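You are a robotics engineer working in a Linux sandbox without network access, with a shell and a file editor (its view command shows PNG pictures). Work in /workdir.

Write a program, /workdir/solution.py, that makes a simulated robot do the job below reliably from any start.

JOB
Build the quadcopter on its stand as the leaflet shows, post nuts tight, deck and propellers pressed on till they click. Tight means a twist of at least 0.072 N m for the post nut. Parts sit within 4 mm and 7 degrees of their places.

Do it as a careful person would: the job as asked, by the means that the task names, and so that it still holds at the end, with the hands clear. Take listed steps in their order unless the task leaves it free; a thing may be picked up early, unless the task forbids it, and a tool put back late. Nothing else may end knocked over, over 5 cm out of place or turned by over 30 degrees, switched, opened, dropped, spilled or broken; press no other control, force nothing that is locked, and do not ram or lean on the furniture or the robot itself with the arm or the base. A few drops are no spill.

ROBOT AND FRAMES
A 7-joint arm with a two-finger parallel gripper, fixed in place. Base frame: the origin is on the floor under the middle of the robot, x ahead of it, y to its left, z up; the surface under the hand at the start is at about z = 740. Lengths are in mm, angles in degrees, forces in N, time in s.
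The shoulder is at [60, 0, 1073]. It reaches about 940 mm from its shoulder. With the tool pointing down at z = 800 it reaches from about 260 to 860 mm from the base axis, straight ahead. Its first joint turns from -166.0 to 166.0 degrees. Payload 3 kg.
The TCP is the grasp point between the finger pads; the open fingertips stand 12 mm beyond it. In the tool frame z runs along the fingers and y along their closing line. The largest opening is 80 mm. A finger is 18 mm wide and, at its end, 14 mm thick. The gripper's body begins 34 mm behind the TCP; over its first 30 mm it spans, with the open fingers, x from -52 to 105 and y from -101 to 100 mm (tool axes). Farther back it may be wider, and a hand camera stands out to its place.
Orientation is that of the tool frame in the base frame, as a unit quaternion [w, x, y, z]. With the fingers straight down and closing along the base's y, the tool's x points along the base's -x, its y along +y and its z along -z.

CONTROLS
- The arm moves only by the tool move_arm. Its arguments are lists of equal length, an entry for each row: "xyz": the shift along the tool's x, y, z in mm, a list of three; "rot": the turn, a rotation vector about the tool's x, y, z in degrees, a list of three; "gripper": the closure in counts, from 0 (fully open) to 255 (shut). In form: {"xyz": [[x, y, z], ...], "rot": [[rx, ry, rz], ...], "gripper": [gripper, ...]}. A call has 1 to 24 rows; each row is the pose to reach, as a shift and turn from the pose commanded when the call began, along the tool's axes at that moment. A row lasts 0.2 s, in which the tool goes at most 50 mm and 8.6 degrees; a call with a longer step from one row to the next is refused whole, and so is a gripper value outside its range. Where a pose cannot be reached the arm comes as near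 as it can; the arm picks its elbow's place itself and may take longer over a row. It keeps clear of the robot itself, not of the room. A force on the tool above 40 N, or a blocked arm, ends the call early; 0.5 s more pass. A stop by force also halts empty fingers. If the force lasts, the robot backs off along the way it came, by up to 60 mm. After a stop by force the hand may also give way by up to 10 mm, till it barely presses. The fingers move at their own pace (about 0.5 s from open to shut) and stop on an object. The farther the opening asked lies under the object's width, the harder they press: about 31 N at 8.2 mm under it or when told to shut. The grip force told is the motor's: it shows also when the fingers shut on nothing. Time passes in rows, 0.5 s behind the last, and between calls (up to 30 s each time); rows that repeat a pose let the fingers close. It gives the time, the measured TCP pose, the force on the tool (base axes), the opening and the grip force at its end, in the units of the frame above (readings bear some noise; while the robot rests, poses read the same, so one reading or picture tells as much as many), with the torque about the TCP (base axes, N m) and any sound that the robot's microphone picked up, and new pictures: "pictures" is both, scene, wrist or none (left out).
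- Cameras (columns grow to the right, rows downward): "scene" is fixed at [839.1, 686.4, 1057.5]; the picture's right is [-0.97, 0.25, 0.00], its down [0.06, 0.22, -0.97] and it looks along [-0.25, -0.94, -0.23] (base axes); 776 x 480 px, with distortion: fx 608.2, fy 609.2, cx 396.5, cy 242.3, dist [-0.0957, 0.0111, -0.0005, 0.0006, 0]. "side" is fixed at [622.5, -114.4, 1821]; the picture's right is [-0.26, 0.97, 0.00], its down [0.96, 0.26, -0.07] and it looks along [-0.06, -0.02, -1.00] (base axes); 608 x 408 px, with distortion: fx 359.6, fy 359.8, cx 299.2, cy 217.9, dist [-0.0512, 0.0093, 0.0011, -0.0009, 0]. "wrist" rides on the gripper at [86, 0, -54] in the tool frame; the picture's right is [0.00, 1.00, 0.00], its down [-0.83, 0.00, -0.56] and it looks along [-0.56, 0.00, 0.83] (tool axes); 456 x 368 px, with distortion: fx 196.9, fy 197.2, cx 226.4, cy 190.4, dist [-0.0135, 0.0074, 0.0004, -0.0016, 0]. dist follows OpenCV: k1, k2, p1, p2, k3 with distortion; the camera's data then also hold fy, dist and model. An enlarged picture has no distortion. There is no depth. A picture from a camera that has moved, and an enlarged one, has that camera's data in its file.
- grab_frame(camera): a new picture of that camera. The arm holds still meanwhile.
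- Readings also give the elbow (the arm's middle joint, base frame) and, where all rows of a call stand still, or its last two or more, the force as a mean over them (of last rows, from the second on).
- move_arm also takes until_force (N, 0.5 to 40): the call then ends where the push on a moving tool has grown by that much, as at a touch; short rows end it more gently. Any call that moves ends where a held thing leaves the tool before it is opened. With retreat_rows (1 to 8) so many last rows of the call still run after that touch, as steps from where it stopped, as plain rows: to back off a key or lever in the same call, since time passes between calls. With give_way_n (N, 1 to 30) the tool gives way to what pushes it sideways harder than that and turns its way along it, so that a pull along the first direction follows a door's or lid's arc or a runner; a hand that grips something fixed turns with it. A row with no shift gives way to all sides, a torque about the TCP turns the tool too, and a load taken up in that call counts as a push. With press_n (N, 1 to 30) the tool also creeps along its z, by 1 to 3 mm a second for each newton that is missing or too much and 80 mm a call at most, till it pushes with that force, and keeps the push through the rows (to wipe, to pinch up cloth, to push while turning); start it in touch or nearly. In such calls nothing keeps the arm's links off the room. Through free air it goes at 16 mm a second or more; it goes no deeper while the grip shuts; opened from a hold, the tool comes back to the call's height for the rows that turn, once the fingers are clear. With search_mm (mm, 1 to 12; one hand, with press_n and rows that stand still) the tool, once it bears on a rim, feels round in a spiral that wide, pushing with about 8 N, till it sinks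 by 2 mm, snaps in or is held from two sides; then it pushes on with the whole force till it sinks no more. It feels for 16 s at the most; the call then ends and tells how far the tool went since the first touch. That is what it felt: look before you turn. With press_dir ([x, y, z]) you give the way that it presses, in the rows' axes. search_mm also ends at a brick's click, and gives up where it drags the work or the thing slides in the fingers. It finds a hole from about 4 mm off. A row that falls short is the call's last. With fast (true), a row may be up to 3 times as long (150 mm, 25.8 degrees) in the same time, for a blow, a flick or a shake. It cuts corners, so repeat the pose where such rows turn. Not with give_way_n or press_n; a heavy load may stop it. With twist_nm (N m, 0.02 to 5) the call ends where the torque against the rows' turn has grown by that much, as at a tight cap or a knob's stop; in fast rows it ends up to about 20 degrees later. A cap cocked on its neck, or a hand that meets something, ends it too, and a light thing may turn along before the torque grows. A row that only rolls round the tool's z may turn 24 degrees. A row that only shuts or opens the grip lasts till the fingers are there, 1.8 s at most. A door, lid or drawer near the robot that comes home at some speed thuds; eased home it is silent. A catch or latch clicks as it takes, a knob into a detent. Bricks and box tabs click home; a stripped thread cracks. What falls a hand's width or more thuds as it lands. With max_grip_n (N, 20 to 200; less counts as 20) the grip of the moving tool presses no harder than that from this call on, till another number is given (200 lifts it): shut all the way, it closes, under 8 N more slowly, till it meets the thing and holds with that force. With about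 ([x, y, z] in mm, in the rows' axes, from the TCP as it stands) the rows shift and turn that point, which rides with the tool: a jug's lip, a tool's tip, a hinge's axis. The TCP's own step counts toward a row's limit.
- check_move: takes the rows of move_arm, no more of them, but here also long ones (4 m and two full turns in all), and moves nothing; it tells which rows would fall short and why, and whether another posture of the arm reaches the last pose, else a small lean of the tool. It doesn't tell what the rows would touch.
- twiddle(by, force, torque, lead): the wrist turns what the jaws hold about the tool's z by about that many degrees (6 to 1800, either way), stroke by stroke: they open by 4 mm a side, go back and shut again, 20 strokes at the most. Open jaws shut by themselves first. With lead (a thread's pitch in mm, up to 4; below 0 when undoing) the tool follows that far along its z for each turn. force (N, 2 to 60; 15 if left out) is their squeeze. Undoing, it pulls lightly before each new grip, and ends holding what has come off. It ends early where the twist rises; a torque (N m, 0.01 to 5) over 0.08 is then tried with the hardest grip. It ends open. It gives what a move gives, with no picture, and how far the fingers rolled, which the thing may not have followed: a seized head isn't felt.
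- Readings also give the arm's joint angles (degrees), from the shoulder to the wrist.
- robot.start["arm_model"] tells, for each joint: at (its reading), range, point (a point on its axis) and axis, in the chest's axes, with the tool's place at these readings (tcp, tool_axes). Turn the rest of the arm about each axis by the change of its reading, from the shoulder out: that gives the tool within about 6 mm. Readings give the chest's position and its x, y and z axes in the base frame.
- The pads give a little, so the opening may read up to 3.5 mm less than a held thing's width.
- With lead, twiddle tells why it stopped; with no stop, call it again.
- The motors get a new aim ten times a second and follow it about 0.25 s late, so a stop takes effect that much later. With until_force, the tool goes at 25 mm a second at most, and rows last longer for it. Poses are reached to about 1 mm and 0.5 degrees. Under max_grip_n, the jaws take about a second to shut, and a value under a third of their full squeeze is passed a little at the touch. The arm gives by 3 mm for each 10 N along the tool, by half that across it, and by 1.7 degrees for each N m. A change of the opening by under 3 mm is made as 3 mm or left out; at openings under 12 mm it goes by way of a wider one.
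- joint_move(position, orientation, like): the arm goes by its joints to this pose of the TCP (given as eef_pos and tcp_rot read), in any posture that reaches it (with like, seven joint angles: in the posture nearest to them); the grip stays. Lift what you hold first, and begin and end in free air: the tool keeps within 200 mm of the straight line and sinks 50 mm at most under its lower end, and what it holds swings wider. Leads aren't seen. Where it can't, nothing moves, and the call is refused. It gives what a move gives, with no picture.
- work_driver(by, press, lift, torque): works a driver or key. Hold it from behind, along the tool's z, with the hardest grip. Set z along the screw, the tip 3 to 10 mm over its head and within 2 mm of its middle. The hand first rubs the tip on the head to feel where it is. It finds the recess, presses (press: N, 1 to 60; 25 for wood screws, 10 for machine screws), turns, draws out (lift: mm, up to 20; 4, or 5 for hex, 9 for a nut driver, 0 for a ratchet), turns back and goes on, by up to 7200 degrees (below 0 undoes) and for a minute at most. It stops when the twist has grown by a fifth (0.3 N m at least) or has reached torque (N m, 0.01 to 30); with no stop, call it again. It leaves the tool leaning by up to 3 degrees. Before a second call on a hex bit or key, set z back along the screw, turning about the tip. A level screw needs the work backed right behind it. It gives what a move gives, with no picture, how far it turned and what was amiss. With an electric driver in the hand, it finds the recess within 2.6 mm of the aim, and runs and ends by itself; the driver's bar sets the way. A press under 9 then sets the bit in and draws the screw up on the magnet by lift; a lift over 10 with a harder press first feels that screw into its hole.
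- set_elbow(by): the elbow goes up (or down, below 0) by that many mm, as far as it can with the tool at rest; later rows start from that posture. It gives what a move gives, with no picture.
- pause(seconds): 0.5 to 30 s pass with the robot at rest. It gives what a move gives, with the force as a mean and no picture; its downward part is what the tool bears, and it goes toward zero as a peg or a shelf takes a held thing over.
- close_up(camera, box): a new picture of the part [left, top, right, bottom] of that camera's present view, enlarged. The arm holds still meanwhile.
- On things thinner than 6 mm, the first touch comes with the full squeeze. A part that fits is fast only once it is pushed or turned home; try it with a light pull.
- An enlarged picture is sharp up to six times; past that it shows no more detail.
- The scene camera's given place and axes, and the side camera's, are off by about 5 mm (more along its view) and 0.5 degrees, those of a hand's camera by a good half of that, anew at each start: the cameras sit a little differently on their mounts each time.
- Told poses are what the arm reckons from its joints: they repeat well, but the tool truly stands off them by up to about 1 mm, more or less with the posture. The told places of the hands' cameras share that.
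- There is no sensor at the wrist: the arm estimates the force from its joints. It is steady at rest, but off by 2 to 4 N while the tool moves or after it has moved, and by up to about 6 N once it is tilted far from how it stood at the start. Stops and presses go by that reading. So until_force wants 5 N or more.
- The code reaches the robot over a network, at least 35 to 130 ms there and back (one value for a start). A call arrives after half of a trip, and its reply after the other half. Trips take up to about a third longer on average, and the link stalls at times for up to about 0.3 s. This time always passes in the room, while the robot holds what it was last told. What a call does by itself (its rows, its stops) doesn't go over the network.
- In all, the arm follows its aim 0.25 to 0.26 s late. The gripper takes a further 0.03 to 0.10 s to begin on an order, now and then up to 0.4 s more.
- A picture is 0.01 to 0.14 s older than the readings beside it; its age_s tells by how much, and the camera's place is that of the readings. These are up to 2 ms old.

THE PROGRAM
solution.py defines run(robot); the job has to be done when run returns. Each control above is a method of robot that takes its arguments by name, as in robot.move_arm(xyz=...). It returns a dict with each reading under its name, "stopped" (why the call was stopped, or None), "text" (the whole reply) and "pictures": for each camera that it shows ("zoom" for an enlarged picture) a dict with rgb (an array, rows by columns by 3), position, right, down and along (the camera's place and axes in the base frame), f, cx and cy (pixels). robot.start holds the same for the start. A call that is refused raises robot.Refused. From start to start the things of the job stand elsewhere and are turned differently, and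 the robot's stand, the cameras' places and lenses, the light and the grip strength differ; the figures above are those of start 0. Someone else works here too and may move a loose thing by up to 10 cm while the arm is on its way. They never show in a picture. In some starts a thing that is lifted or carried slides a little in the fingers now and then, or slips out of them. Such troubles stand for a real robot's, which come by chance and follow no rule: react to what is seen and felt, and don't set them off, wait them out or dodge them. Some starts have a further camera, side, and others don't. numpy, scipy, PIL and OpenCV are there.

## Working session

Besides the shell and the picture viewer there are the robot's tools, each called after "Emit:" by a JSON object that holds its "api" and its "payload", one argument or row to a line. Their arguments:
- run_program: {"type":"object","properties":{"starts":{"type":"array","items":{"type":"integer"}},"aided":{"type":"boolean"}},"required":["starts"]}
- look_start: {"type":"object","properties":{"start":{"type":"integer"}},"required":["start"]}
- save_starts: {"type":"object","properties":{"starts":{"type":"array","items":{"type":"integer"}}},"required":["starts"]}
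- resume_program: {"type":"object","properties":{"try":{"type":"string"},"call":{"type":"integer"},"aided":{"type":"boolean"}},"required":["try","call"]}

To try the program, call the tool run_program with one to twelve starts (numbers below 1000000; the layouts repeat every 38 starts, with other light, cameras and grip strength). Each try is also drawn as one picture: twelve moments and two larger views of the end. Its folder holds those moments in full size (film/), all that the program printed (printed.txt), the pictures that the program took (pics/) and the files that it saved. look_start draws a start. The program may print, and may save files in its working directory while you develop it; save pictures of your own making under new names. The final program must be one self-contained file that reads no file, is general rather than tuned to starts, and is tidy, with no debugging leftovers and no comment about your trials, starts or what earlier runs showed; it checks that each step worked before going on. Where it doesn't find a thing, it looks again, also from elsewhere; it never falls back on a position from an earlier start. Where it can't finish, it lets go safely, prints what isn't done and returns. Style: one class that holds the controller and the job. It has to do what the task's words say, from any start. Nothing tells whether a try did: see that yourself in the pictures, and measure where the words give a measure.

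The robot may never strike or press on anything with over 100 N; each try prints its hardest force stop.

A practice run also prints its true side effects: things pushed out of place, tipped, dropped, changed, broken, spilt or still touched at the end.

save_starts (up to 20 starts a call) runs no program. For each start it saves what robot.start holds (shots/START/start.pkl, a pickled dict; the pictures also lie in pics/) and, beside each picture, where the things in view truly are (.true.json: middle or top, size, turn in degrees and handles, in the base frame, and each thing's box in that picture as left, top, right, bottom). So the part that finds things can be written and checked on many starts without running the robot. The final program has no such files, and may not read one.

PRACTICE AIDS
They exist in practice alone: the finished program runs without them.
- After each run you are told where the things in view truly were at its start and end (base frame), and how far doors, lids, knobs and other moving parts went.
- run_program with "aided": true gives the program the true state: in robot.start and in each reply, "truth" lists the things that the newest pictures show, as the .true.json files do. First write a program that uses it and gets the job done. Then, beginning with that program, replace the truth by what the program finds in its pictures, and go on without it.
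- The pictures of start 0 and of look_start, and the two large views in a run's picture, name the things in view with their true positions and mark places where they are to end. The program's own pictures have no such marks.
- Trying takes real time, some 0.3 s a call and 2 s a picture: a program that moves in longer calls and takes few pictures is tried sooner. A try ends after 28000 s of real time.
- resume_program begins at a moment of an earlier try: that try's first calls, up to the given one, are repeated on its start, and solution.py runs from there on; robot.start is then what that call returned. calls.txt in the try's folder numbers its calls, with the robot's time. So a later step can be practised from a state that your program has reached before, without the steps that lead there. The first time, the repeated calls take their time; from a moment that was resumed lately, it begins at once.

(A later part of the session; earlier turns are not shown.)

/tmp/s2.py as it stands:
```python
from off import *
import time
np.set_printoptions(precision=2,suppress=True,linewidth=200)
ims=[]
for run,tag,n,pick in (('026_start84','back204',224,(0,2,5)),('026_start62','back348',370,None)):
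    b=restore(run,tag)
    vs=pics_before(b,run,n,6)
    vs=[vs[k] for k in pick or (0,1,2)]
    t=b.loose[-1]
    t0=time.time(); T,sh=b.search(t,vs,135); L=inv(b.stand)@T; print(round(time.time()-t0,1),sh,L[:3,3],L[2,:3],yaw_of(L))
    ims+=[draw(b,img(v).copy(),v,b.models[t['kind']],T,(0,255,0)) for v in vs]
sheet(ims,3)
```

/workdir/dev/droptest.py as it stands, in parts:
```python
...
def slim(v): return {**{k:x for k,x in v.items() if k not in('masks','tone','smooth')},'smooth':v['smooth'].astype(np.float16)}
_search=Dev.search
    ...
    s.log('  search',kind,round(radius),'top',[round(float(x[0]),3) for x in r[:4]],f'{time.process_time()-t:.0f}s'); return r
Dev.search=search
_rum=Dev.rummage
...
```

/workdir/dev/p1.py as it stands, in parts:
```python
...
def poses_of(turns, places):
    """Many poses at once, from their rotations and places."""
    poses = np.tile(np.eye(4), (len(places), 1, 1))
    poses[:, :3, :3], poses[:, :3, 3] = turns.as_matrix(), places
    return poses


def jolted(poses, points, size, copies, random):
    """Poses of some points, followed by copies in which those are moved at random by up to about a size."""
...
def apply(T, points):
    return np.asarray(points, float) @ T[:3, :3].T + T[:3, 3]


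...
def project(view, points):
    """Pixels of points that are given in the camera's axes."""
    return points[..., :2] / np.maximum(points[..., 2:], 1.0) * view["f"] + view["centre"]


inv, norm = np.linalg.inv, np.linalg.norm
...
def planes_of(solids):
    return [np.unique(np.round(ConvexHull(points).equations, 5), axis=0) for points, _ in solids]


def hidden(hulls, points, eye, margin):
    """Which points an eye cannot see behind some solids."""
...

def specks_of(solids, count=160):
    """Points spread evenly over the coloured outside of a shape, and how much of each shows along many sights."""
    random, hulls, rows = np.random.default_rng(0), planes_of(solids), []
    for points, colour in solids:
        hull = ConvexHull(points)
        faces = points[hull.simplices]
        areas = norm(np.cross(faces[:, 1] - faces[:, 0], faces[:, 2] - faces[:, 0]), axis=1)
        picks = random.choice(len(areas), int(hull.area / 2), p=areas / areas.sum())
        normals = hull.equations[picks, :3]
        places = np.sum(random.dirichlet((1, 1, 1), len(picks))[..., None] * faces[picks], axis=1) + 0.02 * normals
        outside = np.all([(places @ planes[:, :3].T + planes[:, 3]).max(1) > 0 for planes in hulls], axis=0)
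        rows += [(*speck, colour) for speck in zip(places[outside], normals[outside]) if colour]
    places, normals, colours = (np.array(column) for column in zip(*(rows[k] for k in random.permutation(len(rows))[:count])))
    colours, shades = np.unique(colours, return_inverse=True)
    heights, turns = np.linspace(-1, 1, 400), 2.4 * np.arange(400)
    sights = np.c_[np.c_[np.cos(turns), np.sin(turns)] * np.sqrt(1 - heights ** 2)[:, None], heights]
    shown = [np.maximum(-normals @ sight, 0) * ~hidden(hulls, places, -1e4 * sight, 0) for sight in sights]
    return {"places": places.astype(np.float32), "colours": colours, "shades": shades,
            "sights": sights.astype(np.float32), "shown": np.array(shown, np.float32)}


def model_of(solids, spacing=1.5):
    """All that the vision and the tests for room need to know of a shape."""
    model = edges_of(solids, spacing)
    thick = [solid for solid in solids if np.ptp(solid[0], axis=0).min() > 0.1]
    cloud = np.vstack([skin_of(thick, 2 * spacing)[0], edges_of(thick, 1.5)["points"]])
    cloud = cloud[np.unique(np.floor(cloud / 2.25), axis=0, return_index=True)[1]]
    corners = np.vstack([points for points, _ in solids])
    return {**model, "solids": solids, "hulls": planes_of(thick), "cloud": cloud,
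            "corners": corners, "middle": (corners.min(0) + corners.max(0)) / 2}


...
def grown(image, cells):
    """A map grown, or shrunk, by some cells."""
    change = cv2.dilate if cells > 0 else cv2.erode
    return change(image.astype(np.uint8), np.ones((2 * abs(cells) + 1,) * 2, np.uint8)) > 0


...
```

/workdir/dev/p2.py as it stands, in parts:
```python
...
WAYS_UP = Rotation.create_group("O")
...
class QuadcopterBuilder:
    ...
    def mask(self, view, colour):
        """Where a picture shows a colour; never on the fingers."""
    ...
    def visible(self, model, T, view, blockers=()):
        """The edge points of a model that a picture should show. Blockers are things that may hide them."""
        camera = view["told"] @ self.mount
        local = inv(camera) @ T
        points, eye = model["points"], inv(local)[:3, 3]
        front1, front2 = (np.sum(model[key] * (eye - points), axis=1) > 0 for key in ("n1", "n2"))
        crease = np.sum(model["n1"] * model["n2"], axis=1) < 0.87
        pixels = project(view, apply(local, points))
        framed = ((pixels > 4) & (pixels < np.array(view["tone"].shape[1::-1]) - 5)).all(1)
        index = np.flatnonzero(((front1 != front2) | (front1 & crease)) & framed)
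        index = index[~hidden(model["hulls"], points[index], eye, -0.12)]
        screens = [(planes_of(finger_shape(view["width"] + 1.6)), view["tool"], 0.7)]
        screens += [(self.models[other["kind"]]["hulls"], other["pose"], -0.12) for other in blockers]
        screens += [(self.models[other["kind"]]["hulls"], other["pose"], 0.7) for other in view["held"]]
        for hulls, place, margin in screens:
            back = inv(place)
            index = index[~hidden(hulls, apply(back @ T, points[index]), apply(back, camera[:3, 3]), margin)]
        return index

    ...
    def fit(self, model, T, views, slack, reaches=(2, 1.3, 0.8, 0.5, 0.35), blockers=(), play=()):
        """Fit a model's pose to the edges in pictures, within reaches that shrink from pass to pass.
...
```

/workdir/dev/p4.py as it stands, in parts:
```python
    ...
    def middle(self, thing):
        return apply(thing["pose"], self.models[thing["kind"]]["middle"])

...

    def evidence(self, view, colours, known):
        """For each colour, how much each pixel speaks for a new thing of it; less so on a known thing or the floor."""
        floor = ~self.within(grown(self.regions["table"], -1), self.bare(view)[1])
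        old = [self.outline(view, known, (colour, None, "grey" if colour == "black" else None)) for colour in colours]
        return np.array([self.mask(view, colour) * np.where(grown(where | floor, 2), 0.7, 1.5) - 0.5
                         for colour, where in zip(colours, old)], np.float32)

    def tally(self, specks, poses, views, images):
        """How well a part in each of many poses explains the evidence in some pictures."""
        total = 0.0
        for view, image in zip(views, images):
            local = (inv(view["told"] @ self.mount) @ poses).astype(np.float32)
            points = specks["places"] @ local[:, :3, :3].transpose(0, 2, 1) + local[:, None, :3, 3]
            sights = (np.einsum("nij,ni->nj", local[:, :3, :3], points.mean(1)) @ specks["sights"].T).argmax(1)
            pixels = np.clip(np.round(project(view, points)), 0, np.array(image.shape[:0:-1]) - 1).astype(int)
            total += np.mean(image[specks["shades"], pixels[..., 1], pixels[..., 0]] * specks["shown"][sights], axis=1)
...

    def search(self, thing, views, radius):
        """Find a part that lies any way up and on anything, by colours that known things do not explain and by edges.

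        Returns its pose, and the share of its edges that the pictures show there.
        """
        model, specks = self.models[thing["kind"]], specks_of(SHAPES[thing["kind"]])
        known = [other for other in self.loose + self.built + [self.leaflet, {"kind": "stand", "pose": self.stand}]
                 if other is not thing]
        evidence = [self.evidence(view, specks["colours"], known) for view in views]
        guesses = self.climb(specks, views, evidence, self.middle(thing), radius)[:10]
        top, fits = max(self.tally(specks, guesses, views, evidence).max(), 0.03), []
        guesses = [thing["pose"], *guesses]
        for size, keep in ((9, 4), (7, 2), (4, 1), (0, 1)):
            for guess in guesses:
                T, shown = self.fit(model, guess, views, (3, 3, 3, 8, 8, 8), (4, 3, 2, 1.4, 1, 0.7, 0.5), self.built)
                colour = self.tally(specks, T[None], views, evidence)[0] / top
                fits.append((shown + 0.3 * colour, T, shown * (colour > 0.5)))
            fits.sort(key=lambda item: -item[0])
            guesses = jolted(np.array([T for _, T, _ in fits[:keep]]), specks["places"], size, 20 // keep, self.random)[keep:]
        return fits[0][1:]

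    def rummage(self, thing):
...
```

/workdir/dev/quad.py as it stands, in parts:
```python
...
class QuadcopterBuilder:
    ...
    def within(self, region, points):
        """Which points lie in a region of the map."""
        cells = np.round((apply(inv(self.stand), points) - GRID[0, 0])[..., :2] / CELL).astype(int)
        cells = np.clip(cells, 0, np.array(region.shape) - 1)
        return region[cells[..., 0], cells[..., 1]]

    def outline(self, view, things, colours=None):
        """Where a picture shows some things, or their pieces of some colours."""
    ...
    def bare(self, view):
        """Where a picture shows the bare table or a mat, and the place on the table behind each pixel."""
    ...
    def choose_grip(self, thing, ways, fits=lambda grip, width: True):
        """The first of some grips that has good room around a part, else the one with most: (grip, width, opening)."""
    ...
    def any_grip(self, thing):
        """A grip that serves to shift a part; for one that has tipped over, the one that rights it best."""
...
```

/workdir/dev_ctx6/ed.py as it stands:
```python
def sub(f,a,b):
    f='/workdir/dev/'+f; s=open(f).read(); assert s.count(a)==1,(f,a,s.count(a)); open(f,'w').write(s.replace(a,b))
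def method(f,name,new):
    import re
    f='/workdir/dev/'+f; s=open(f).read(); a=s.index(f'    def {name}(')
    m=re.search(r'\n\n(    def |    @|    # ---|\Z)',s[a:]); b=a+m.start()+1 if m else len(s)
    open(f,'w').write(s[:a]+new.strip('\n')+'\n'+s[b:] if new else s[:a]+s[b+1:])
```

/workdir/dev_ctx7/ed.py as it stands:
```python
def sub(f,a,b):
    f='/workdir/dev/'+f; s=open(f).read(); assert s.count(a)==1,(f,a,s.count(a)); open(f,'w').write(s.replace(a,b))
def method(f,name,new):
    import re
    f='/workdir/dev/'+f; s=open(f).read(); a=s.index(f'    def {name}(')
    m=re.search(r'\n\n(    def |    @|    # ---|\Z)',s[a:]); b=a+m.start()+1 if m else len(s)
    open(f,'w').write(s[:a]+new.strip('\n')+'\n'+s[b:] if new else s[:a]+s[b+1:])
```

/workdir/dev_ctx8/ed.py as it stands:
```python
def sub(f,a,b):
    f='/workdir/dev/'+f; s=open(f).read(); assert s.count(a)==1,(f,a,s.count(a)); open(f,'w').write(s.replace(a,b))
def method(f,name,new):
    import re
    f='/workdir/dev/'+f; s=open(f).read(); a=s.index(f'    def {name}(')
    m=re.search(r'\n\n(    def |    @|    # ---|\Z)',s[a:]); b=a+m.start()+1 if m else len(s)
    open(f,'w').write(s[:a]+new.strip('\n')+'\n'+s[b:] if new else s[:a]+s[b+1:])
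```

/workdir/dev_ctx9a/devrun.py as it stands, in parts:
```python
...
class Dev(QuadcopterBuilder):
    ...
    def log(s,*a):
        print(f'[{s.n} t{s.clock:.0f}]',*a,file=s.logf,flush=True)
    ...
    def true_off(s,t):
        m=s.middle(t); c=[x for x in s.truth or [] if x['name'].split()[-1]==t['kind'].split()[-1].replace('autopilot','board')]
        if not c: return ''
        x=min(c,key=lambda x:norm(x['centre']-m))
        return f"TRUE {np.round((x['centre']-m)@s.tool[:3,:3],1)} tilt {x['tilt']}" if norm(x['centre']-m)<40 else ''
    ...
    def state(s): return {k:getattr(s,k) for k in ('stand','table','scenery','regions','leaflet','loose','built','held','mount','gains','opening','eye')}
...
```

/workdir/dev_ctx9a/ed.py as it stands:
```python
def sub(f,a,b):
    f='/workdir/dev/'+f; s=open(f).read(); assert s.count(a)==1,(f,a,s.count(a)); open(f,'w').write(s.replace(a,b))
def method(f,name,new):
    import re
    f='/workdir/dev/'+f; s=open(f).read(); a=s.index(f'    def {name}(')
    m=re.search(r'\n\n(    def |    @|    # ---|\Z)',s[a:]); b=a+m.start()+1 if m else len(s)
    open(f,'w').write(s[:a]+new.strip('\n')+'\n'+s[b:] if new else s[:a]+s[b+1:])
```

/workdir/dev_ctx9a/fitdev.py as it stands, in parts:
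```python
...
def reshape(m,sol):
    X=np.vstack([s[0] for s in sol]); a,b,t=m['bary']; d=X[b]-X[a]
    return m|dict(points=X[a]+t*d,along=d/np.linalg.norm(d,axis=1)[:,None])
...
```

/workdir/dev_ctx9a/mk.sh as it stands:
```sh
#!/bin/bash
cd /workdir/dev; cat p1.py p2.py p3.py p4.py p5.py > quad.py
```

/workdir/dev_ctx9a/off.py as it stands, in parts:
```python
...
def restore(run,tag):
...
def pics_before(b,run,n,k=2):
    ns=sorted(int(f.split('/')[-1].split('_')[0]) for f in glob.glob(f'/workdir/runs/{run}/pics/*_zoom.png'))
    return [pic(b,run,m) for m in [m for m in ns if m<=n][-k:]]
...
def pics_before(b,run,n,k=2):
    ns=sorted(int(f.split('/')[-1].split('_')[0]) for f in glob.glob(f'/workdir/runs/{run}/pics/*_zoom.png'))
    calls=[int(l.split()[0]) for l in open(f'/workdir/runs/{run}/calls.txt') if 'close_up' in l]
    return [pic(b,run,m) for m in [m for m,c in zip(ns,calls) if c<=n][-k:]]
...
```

View /tmp/a.png

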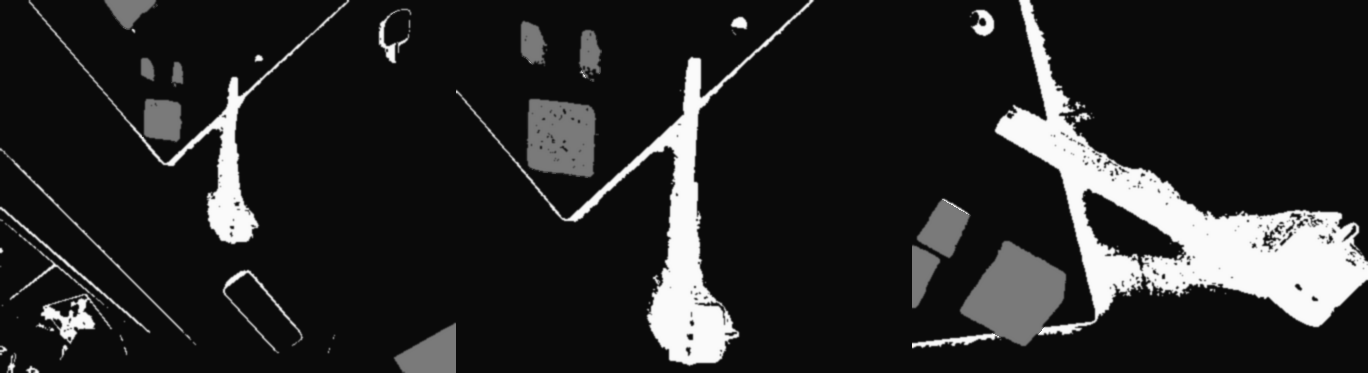

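```bash
cd /workdir; cat > /tmp/e2.py <<'E'
from ed import *
s=open('/workdir/dev/p1.py').read()
a=s.index('def specks_of'); b=s.index('def model_of')
s=s[:a]+'''def showing(model, eye):
    """The indices of the edge points that a model shows to an eye: its outline, and its creases in front."""
    front1, front2 = (np.sum(model[key] * (eye - model["points"]), axis=1) > 0 for key in ("n1", "n2"))
    crease = np.sum(model["n1"] * model["n2"], axis=1) < 0.87
    index = np.flatnonzero((front1 != front2) | (front1 & crease))
    return index[~hidden(model["hulls"], model["points"][index], eye, -0.12)]


def specks_of(solids, count=1200):
    """Random points on the coloured faces of a shape, with their normals and colours."""
    random, faces = np.random.default_rng(0), []
    for points, colour in solids:
        hull = ConvexHull(points)
        faces += [(face, plane[:3], colour) for face, plane in zip(points[hull.simplices], hull.equations) if colour]
    corners, normals, colours = (np.array(column) for column in zip(*faces))
    areas = norm(np.cross(corners[:, 1] - corners[:, 0], corners[:, 2] - corners[:, 0]), axis=1)
    picks = random.choice(len(areas), count, p=areas / areas.sum())
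    places = np.sum(random.dirichlet((1, 1, 1), count)[..., None] * corners[picks], axis=1)
    return places + 0.02 * normals[picks], normals[picks], colours[picks]


def aspects_of(model, count=80):
    """What a model shows along each of many lines of sight: points of its colours, their area, and edge points."""
    places, normals, colours = specks_of(model["solids"])
    colours, shades = np.unique(colours, return_inverse=True)
    heights, turns = np.linspace(-1, 1, 300), 2.4 * np.arange(300)
    sights = np.c_[np.c_[np.cos(turns), np.sin(turns)] * np.sqrt(1 - heights ** 2)[:, None], heights]
    evenly = lambda weights: np.searchsorted(np.cumsum(weights), (np.arange(count) + 0.5) / count * weights.sum())
    hulls, rows = planes_of(model["solids"]), []
    for sight in sights:
        area = np.maximum(-normals @ sight, 0) * ~hidden(hulls, places, -1e4 * sight, 0)
        edges = showing(model, -1e4 * sight)
        specks, edges = evenly(area), edges[evenly(model["weight"][edges])]
        rows.append((sight, area.sum(), shades[specks], places[specks], model["points"][edges], model["along"][edges]))
    keys = "sight", "area", "shades", "specks", "edges", "along"
    return {"colours": colours, "skin": places[:150], **dict(zip(keys, map(np.array, zip(*rows))))}


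'''+s[b:]
open('/workdir/dev/p1.py','w').write(s)
sub('p2.py','''        points, eye = model["points"], inv(local)[:3, 3]
        front1, front2 = (np.sum(model[key] * (eye - points), axis=1) > 0 for key in ("n1", "n2"))
        crease = np.sum(model["n1"] * model["n2"], axis=1) < 0.87
        pixels = project(view, apply(local, points))
        framed = ((pixels > 4) & (pixels < np.array(view["tone"].shape[1::-1]) - 5)).all(1)
        index = np.flatnonzero(((front1 != front2) | (front1 & crease)) & framed)
        index = index[~hidden(model["hulls"], points[index], eye, -0.12)]
''','''        points, index = model["points"], showing(model, inv(local)[:3, 3])
        pixels = project(view, apply(local, points[index]))
        index = index[((pixels > 4) & (pixels < np.array(view["tone"].shape[1::-1]) - 5)).all(1)]
''')
method('p4.py','evidence','''
    def evidence(self, view, colours, known):
        """Layers that speak for a new thing: one for each colour, weak on known things and the floor; two for edges.

        The edges' layers hold their strength along the cosine and sine of twice their direction.
        """
        floor = ~self.within(grown(self.regions["table"], -1), self.bare(view)[1])
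        old = [self.outline(view, known, (colour, None, "grey" if colour == "black" else None)) for colour in colours]
        layers = [self.mask(view, colour) * np.where(grown(where | floor, 2), 0.7, 1.5) - 0.5
                  for colour, where in zip(colours, old)]
        down, right = np.gradient(view["tone"], axis=(0, 1))
        edges = np.sum((down - 1j * right) ** 2, axis=2)
        edges *= np.clip((np.sqrt(np.abs(edges)) - 0.02) / 0.06, 0, 1) / (np.abs(edges) + 1e-9)
        return np.dstack(layers + [edges.real, edges.imag]).astype(np.float32)
''')
method('p4.py','tally','''
    def tally(self, aspects, poses, views, images):
        """How well a part in each of many poses explains the evidence in some pictures: by colours, and by edges."""
        colour = edge = 0.0
        for view, image in zip(views, images):
            local = inv(view["told"] @ self.mount) @ poses
            turn, place = local[:, :3, :3].transpose(0, 2, 1), local[:, None, :3, 3]
            sight = ((place @ local[:, :3, :3])[:, 0] @ aspects["sight"].T).argmax(1)
            specks, edges = (cv2.remap(image, project(view, aspects[key][sight] @ turn + place).astype(np.float32), None,
                                       cv2.INTER_LINEAR) for key in ("specks", "edges"))
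            shades = np.take_along_axis(specks, aspects["shades"][sight][..., None], axis=2)
            colour += shades.mean(axis=(1, 2)) * aspects["area"][sight] / aspects["area"].max()
            along = aspects["along"][sight] @ turn
            along = (along[..., :2] - along[..., 2:] * place[..., :2] / place[..., 2:]) @ (1, 1j)
            edge += np.mean((edges[..., -2:] @ (1, -1j) * along ** 2).real / (np.abs(along) ** 2 + 0.02), axis=1)
        return colour / len(views), edge / len(views)
''')
method('p4.py','scatter','''
    def scatter(self, skin, views, images, centre, radius, count=20000):
        """Random poses of a part, about flat on any of its sides, that touch the space which new colours point to."""
        cells = np.mgrid[-radius:radius:3, -radius:radius:3, 1:90:3].reshape(3, -1, 30).T + (*centre[:2], self.table)
        pixels = [project(view, apply(inv(view["told"] @ self.mount), cells)).astype(np.float32) for view in views]
        weights = np.exp(3 * sum(cv2.remap(image[..., :-2].max(2) + 0.5, where, None, cv2.INTER_NEAREST)
                                 for image, where in zip(images, pixels)).ravel().astype(float))
        angles = self.random.normal(size=(count, 3)) * (0.2, 0.2, 9)
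        turns = Rotation.from_euler("xyz", angles) * WAYS_UP[self.random.integers(len(WAYS_UP), size=count)]
        spots = self.random.choice(cells.reshape(-1, 3), count, p=weights / weights.sum())
        return poses_of(turns, spots - turns.apply(self.random.choice(skin, count)))
''')
method('p4.py','climb','''
    def climb(self, aspects, views, evidence, centre, radius):
        """Let random poses of a part climb by random steps. Returns the best one of each way to lie, best first."""
        poses, skin = None, aspects["skin"]
        for size, keep, copies in ((4, 1500, 0), (4, 600, 3), (3, 300, 6), (2, 150, 10), (1.2, 80, 12), (0.7, 80, 12)):
            images = [cv2.GaussianBlur(sharp, (0, 0), size * view["f"] / 320) for view, sharp in zip(views, evidence)]
            if poses is None:
                poses = self.scatter(skin, views, images, centre, radius)
            for _ in range(copies // 2 + 1):
                tries = jolted(poses, skin, size, copies, self.random) if copies else poses
                tries[:, 2, 3] = np.maximum(tries[:, 2, 3], self.table - (tries[:, 2, :3] @ skin.T).min(1))
                colour, edge = self.tally(aspects, tries, views, images)
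                scores = (colour + (1 + size) * edge).reshape(copies + 1, -1)
                poses = tries[scores.argmax(0) * len(poses) + np.arange(len(poses))]
            poses = poses[np.argsort(-scores.max(0))]
            ways = np.einsum("nij,kij->nk", poses[:, :3, :3], WAYS_UP.as_matrix()).argmax(1)
            firsts = np.sort(np.unique(ways, return_index=True)[1])
            best, poses = poses[firsts], poses[np.union1d(np.arange(keep), firsts)]
        return best
''')
method('p4.py','search','''
    def search(self, thing, views, radius):
        """Find a part that lies any way up and on anything, by colours that known things do not explain and by edges.

        Returns its pose, and the share of its edges that the pictures show there.
        """
        model = self.models[thing["kind"]]
        aspects, fits = aspects_of(model), []
        known = [other for other in self.loose + self.built + [self.leaflet, {"kind": "stand", "pose": self.stand}]
                 if other is not thing]
        evidence = [self.evidence(view, aspects["colours"], known) for view in views]
        guesses = [thing["pose"], *self.climb(aspects, views, evidence, self.middle(thing), radius)[:10]]
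        for size in (7, 4, 0):
            for guess in guesses:
                T, shown = self.fit(model, guess, views, (3, 3, 3, 8, 8, 8), (4, 3, 2, 1.4, 1, 0.7, 0.5), self.built)
                colour = self.tally(aspects, T[None], views, evidence)[0][0]
                fits.append((shown + 0.5 * colour, T, shown * (colour > 0.2)))
            best = max(fits, key=lambda item: item[0])
            guesses = jolted(best[1][None], aspects["skin"], size, 12, self.random)[1:]
        return best[1:]
''')
E
dev/py /tmp/e2.py; dev/mk.sh; dev/py /tmp/s2.py
```

```text
4.5 0.7472122509680466 [ 27.3  -28.35  36.26] [-0.17 -0.21  0.96] -47.62742971304925
4.3 0.8046464035461984 [ -56.63 -127.31   14.61] [-0.01 -1.    0.03] -111.54803407391664
```

View /tmp/a.png

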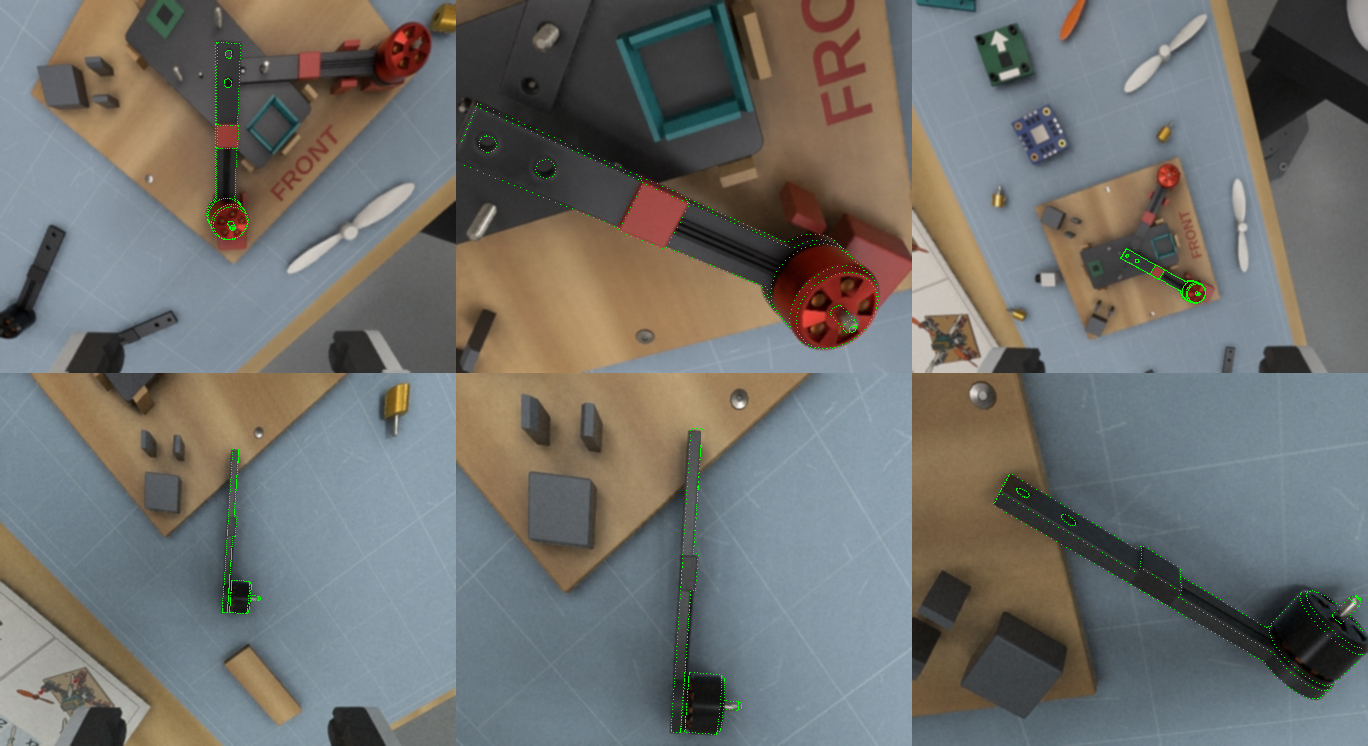

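```bash
cd /workdir; cat >> /tmp/s2.py <<'E'
for run,tag,n,pick in (('026_start84','back204',224,(0,2,5)),('026_start62','back348',370,None)):
    b=restore(run,tag); vs=pics_before(b,run,n,6); vs=[vs[k] for k in pick or (0,1,2)]; t=b.loose[-1]
    t['pose'],sh=b.search(t,vs,135)
    for name,w in (('fit',b.choose_grip(t,GRIPS['arm'])),('any',b.any_grip(t))):
        if w: G=t['pose']@w[0]; print(name,w[0][:3,3],w[0][2,:3],'tool z',G[:3,2],w[1:])
        else: print(name,None)
E
dev/py /tmp/s2.py
cat > /tmp/e3.py <<'E'
from ed import *
s=open('/workdir/dev/droptest.py').read()
a=s.index('def search('); b=s.index('Dev.search=search')
s=s[:a]+'''def search(s,thing,views,radius):
    t=time.process_time(); before=dict(thing); r=_search(s,thing,views,radius)
    st=s.state(); st['loose']=[x for x in st['loose'] if x is not thing]
    with open('search.pkl','ab') as f: pickle.dump(dict(n=s.n,thing=before,views=[slim(v) for v in views],radius=radius,state=st,truth=s.truth,found=r),f)
    s.log('  search',thing['kind'],round(radius),'shown',round(r[1],2),'up',r[0][2,:3],f'{time.process_time()-t:.0f}s',s.true_off({**thing,'pose':r[0]})); return r
'''+s[b:]
open('/workdir/dev/droptest.py','w').write(s)
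E
dev/py /tmp/e3.py; cat solution.py
```

```text
4.2 0.7472122509680466 [ 27.3  -28.35  36.26] [-0.17 -0.21  0.96] -47.62742971304925
4.3 0.8046464035461984 [ -56.63 -127.31   14.61] [-0.01 -1.    0.03] -111.54803407391664
fit [ 1.24 -0.   15.12] [ 0.26  0.   -0.97] tool z [ 0.2   0.08 -0.98] (14.2, np.float64(24.200000000000045))
any [54.9  0.  20. ] [-0.  0. -1.] tool z [ 0.19 -0.18 -0.97] (27.2, np.float64(37.20000000000027))
fit None
any [54.9  -3.54 18.54] [-0.71  0.   -0.71] tool z [ 0.74  0.04 -0.67] (27.2, np.float64(37.20000000000027))
import sys; sys.path.insert(0,"/workdir/dev")
from droptest import *
def run(robot): test(robot)
```

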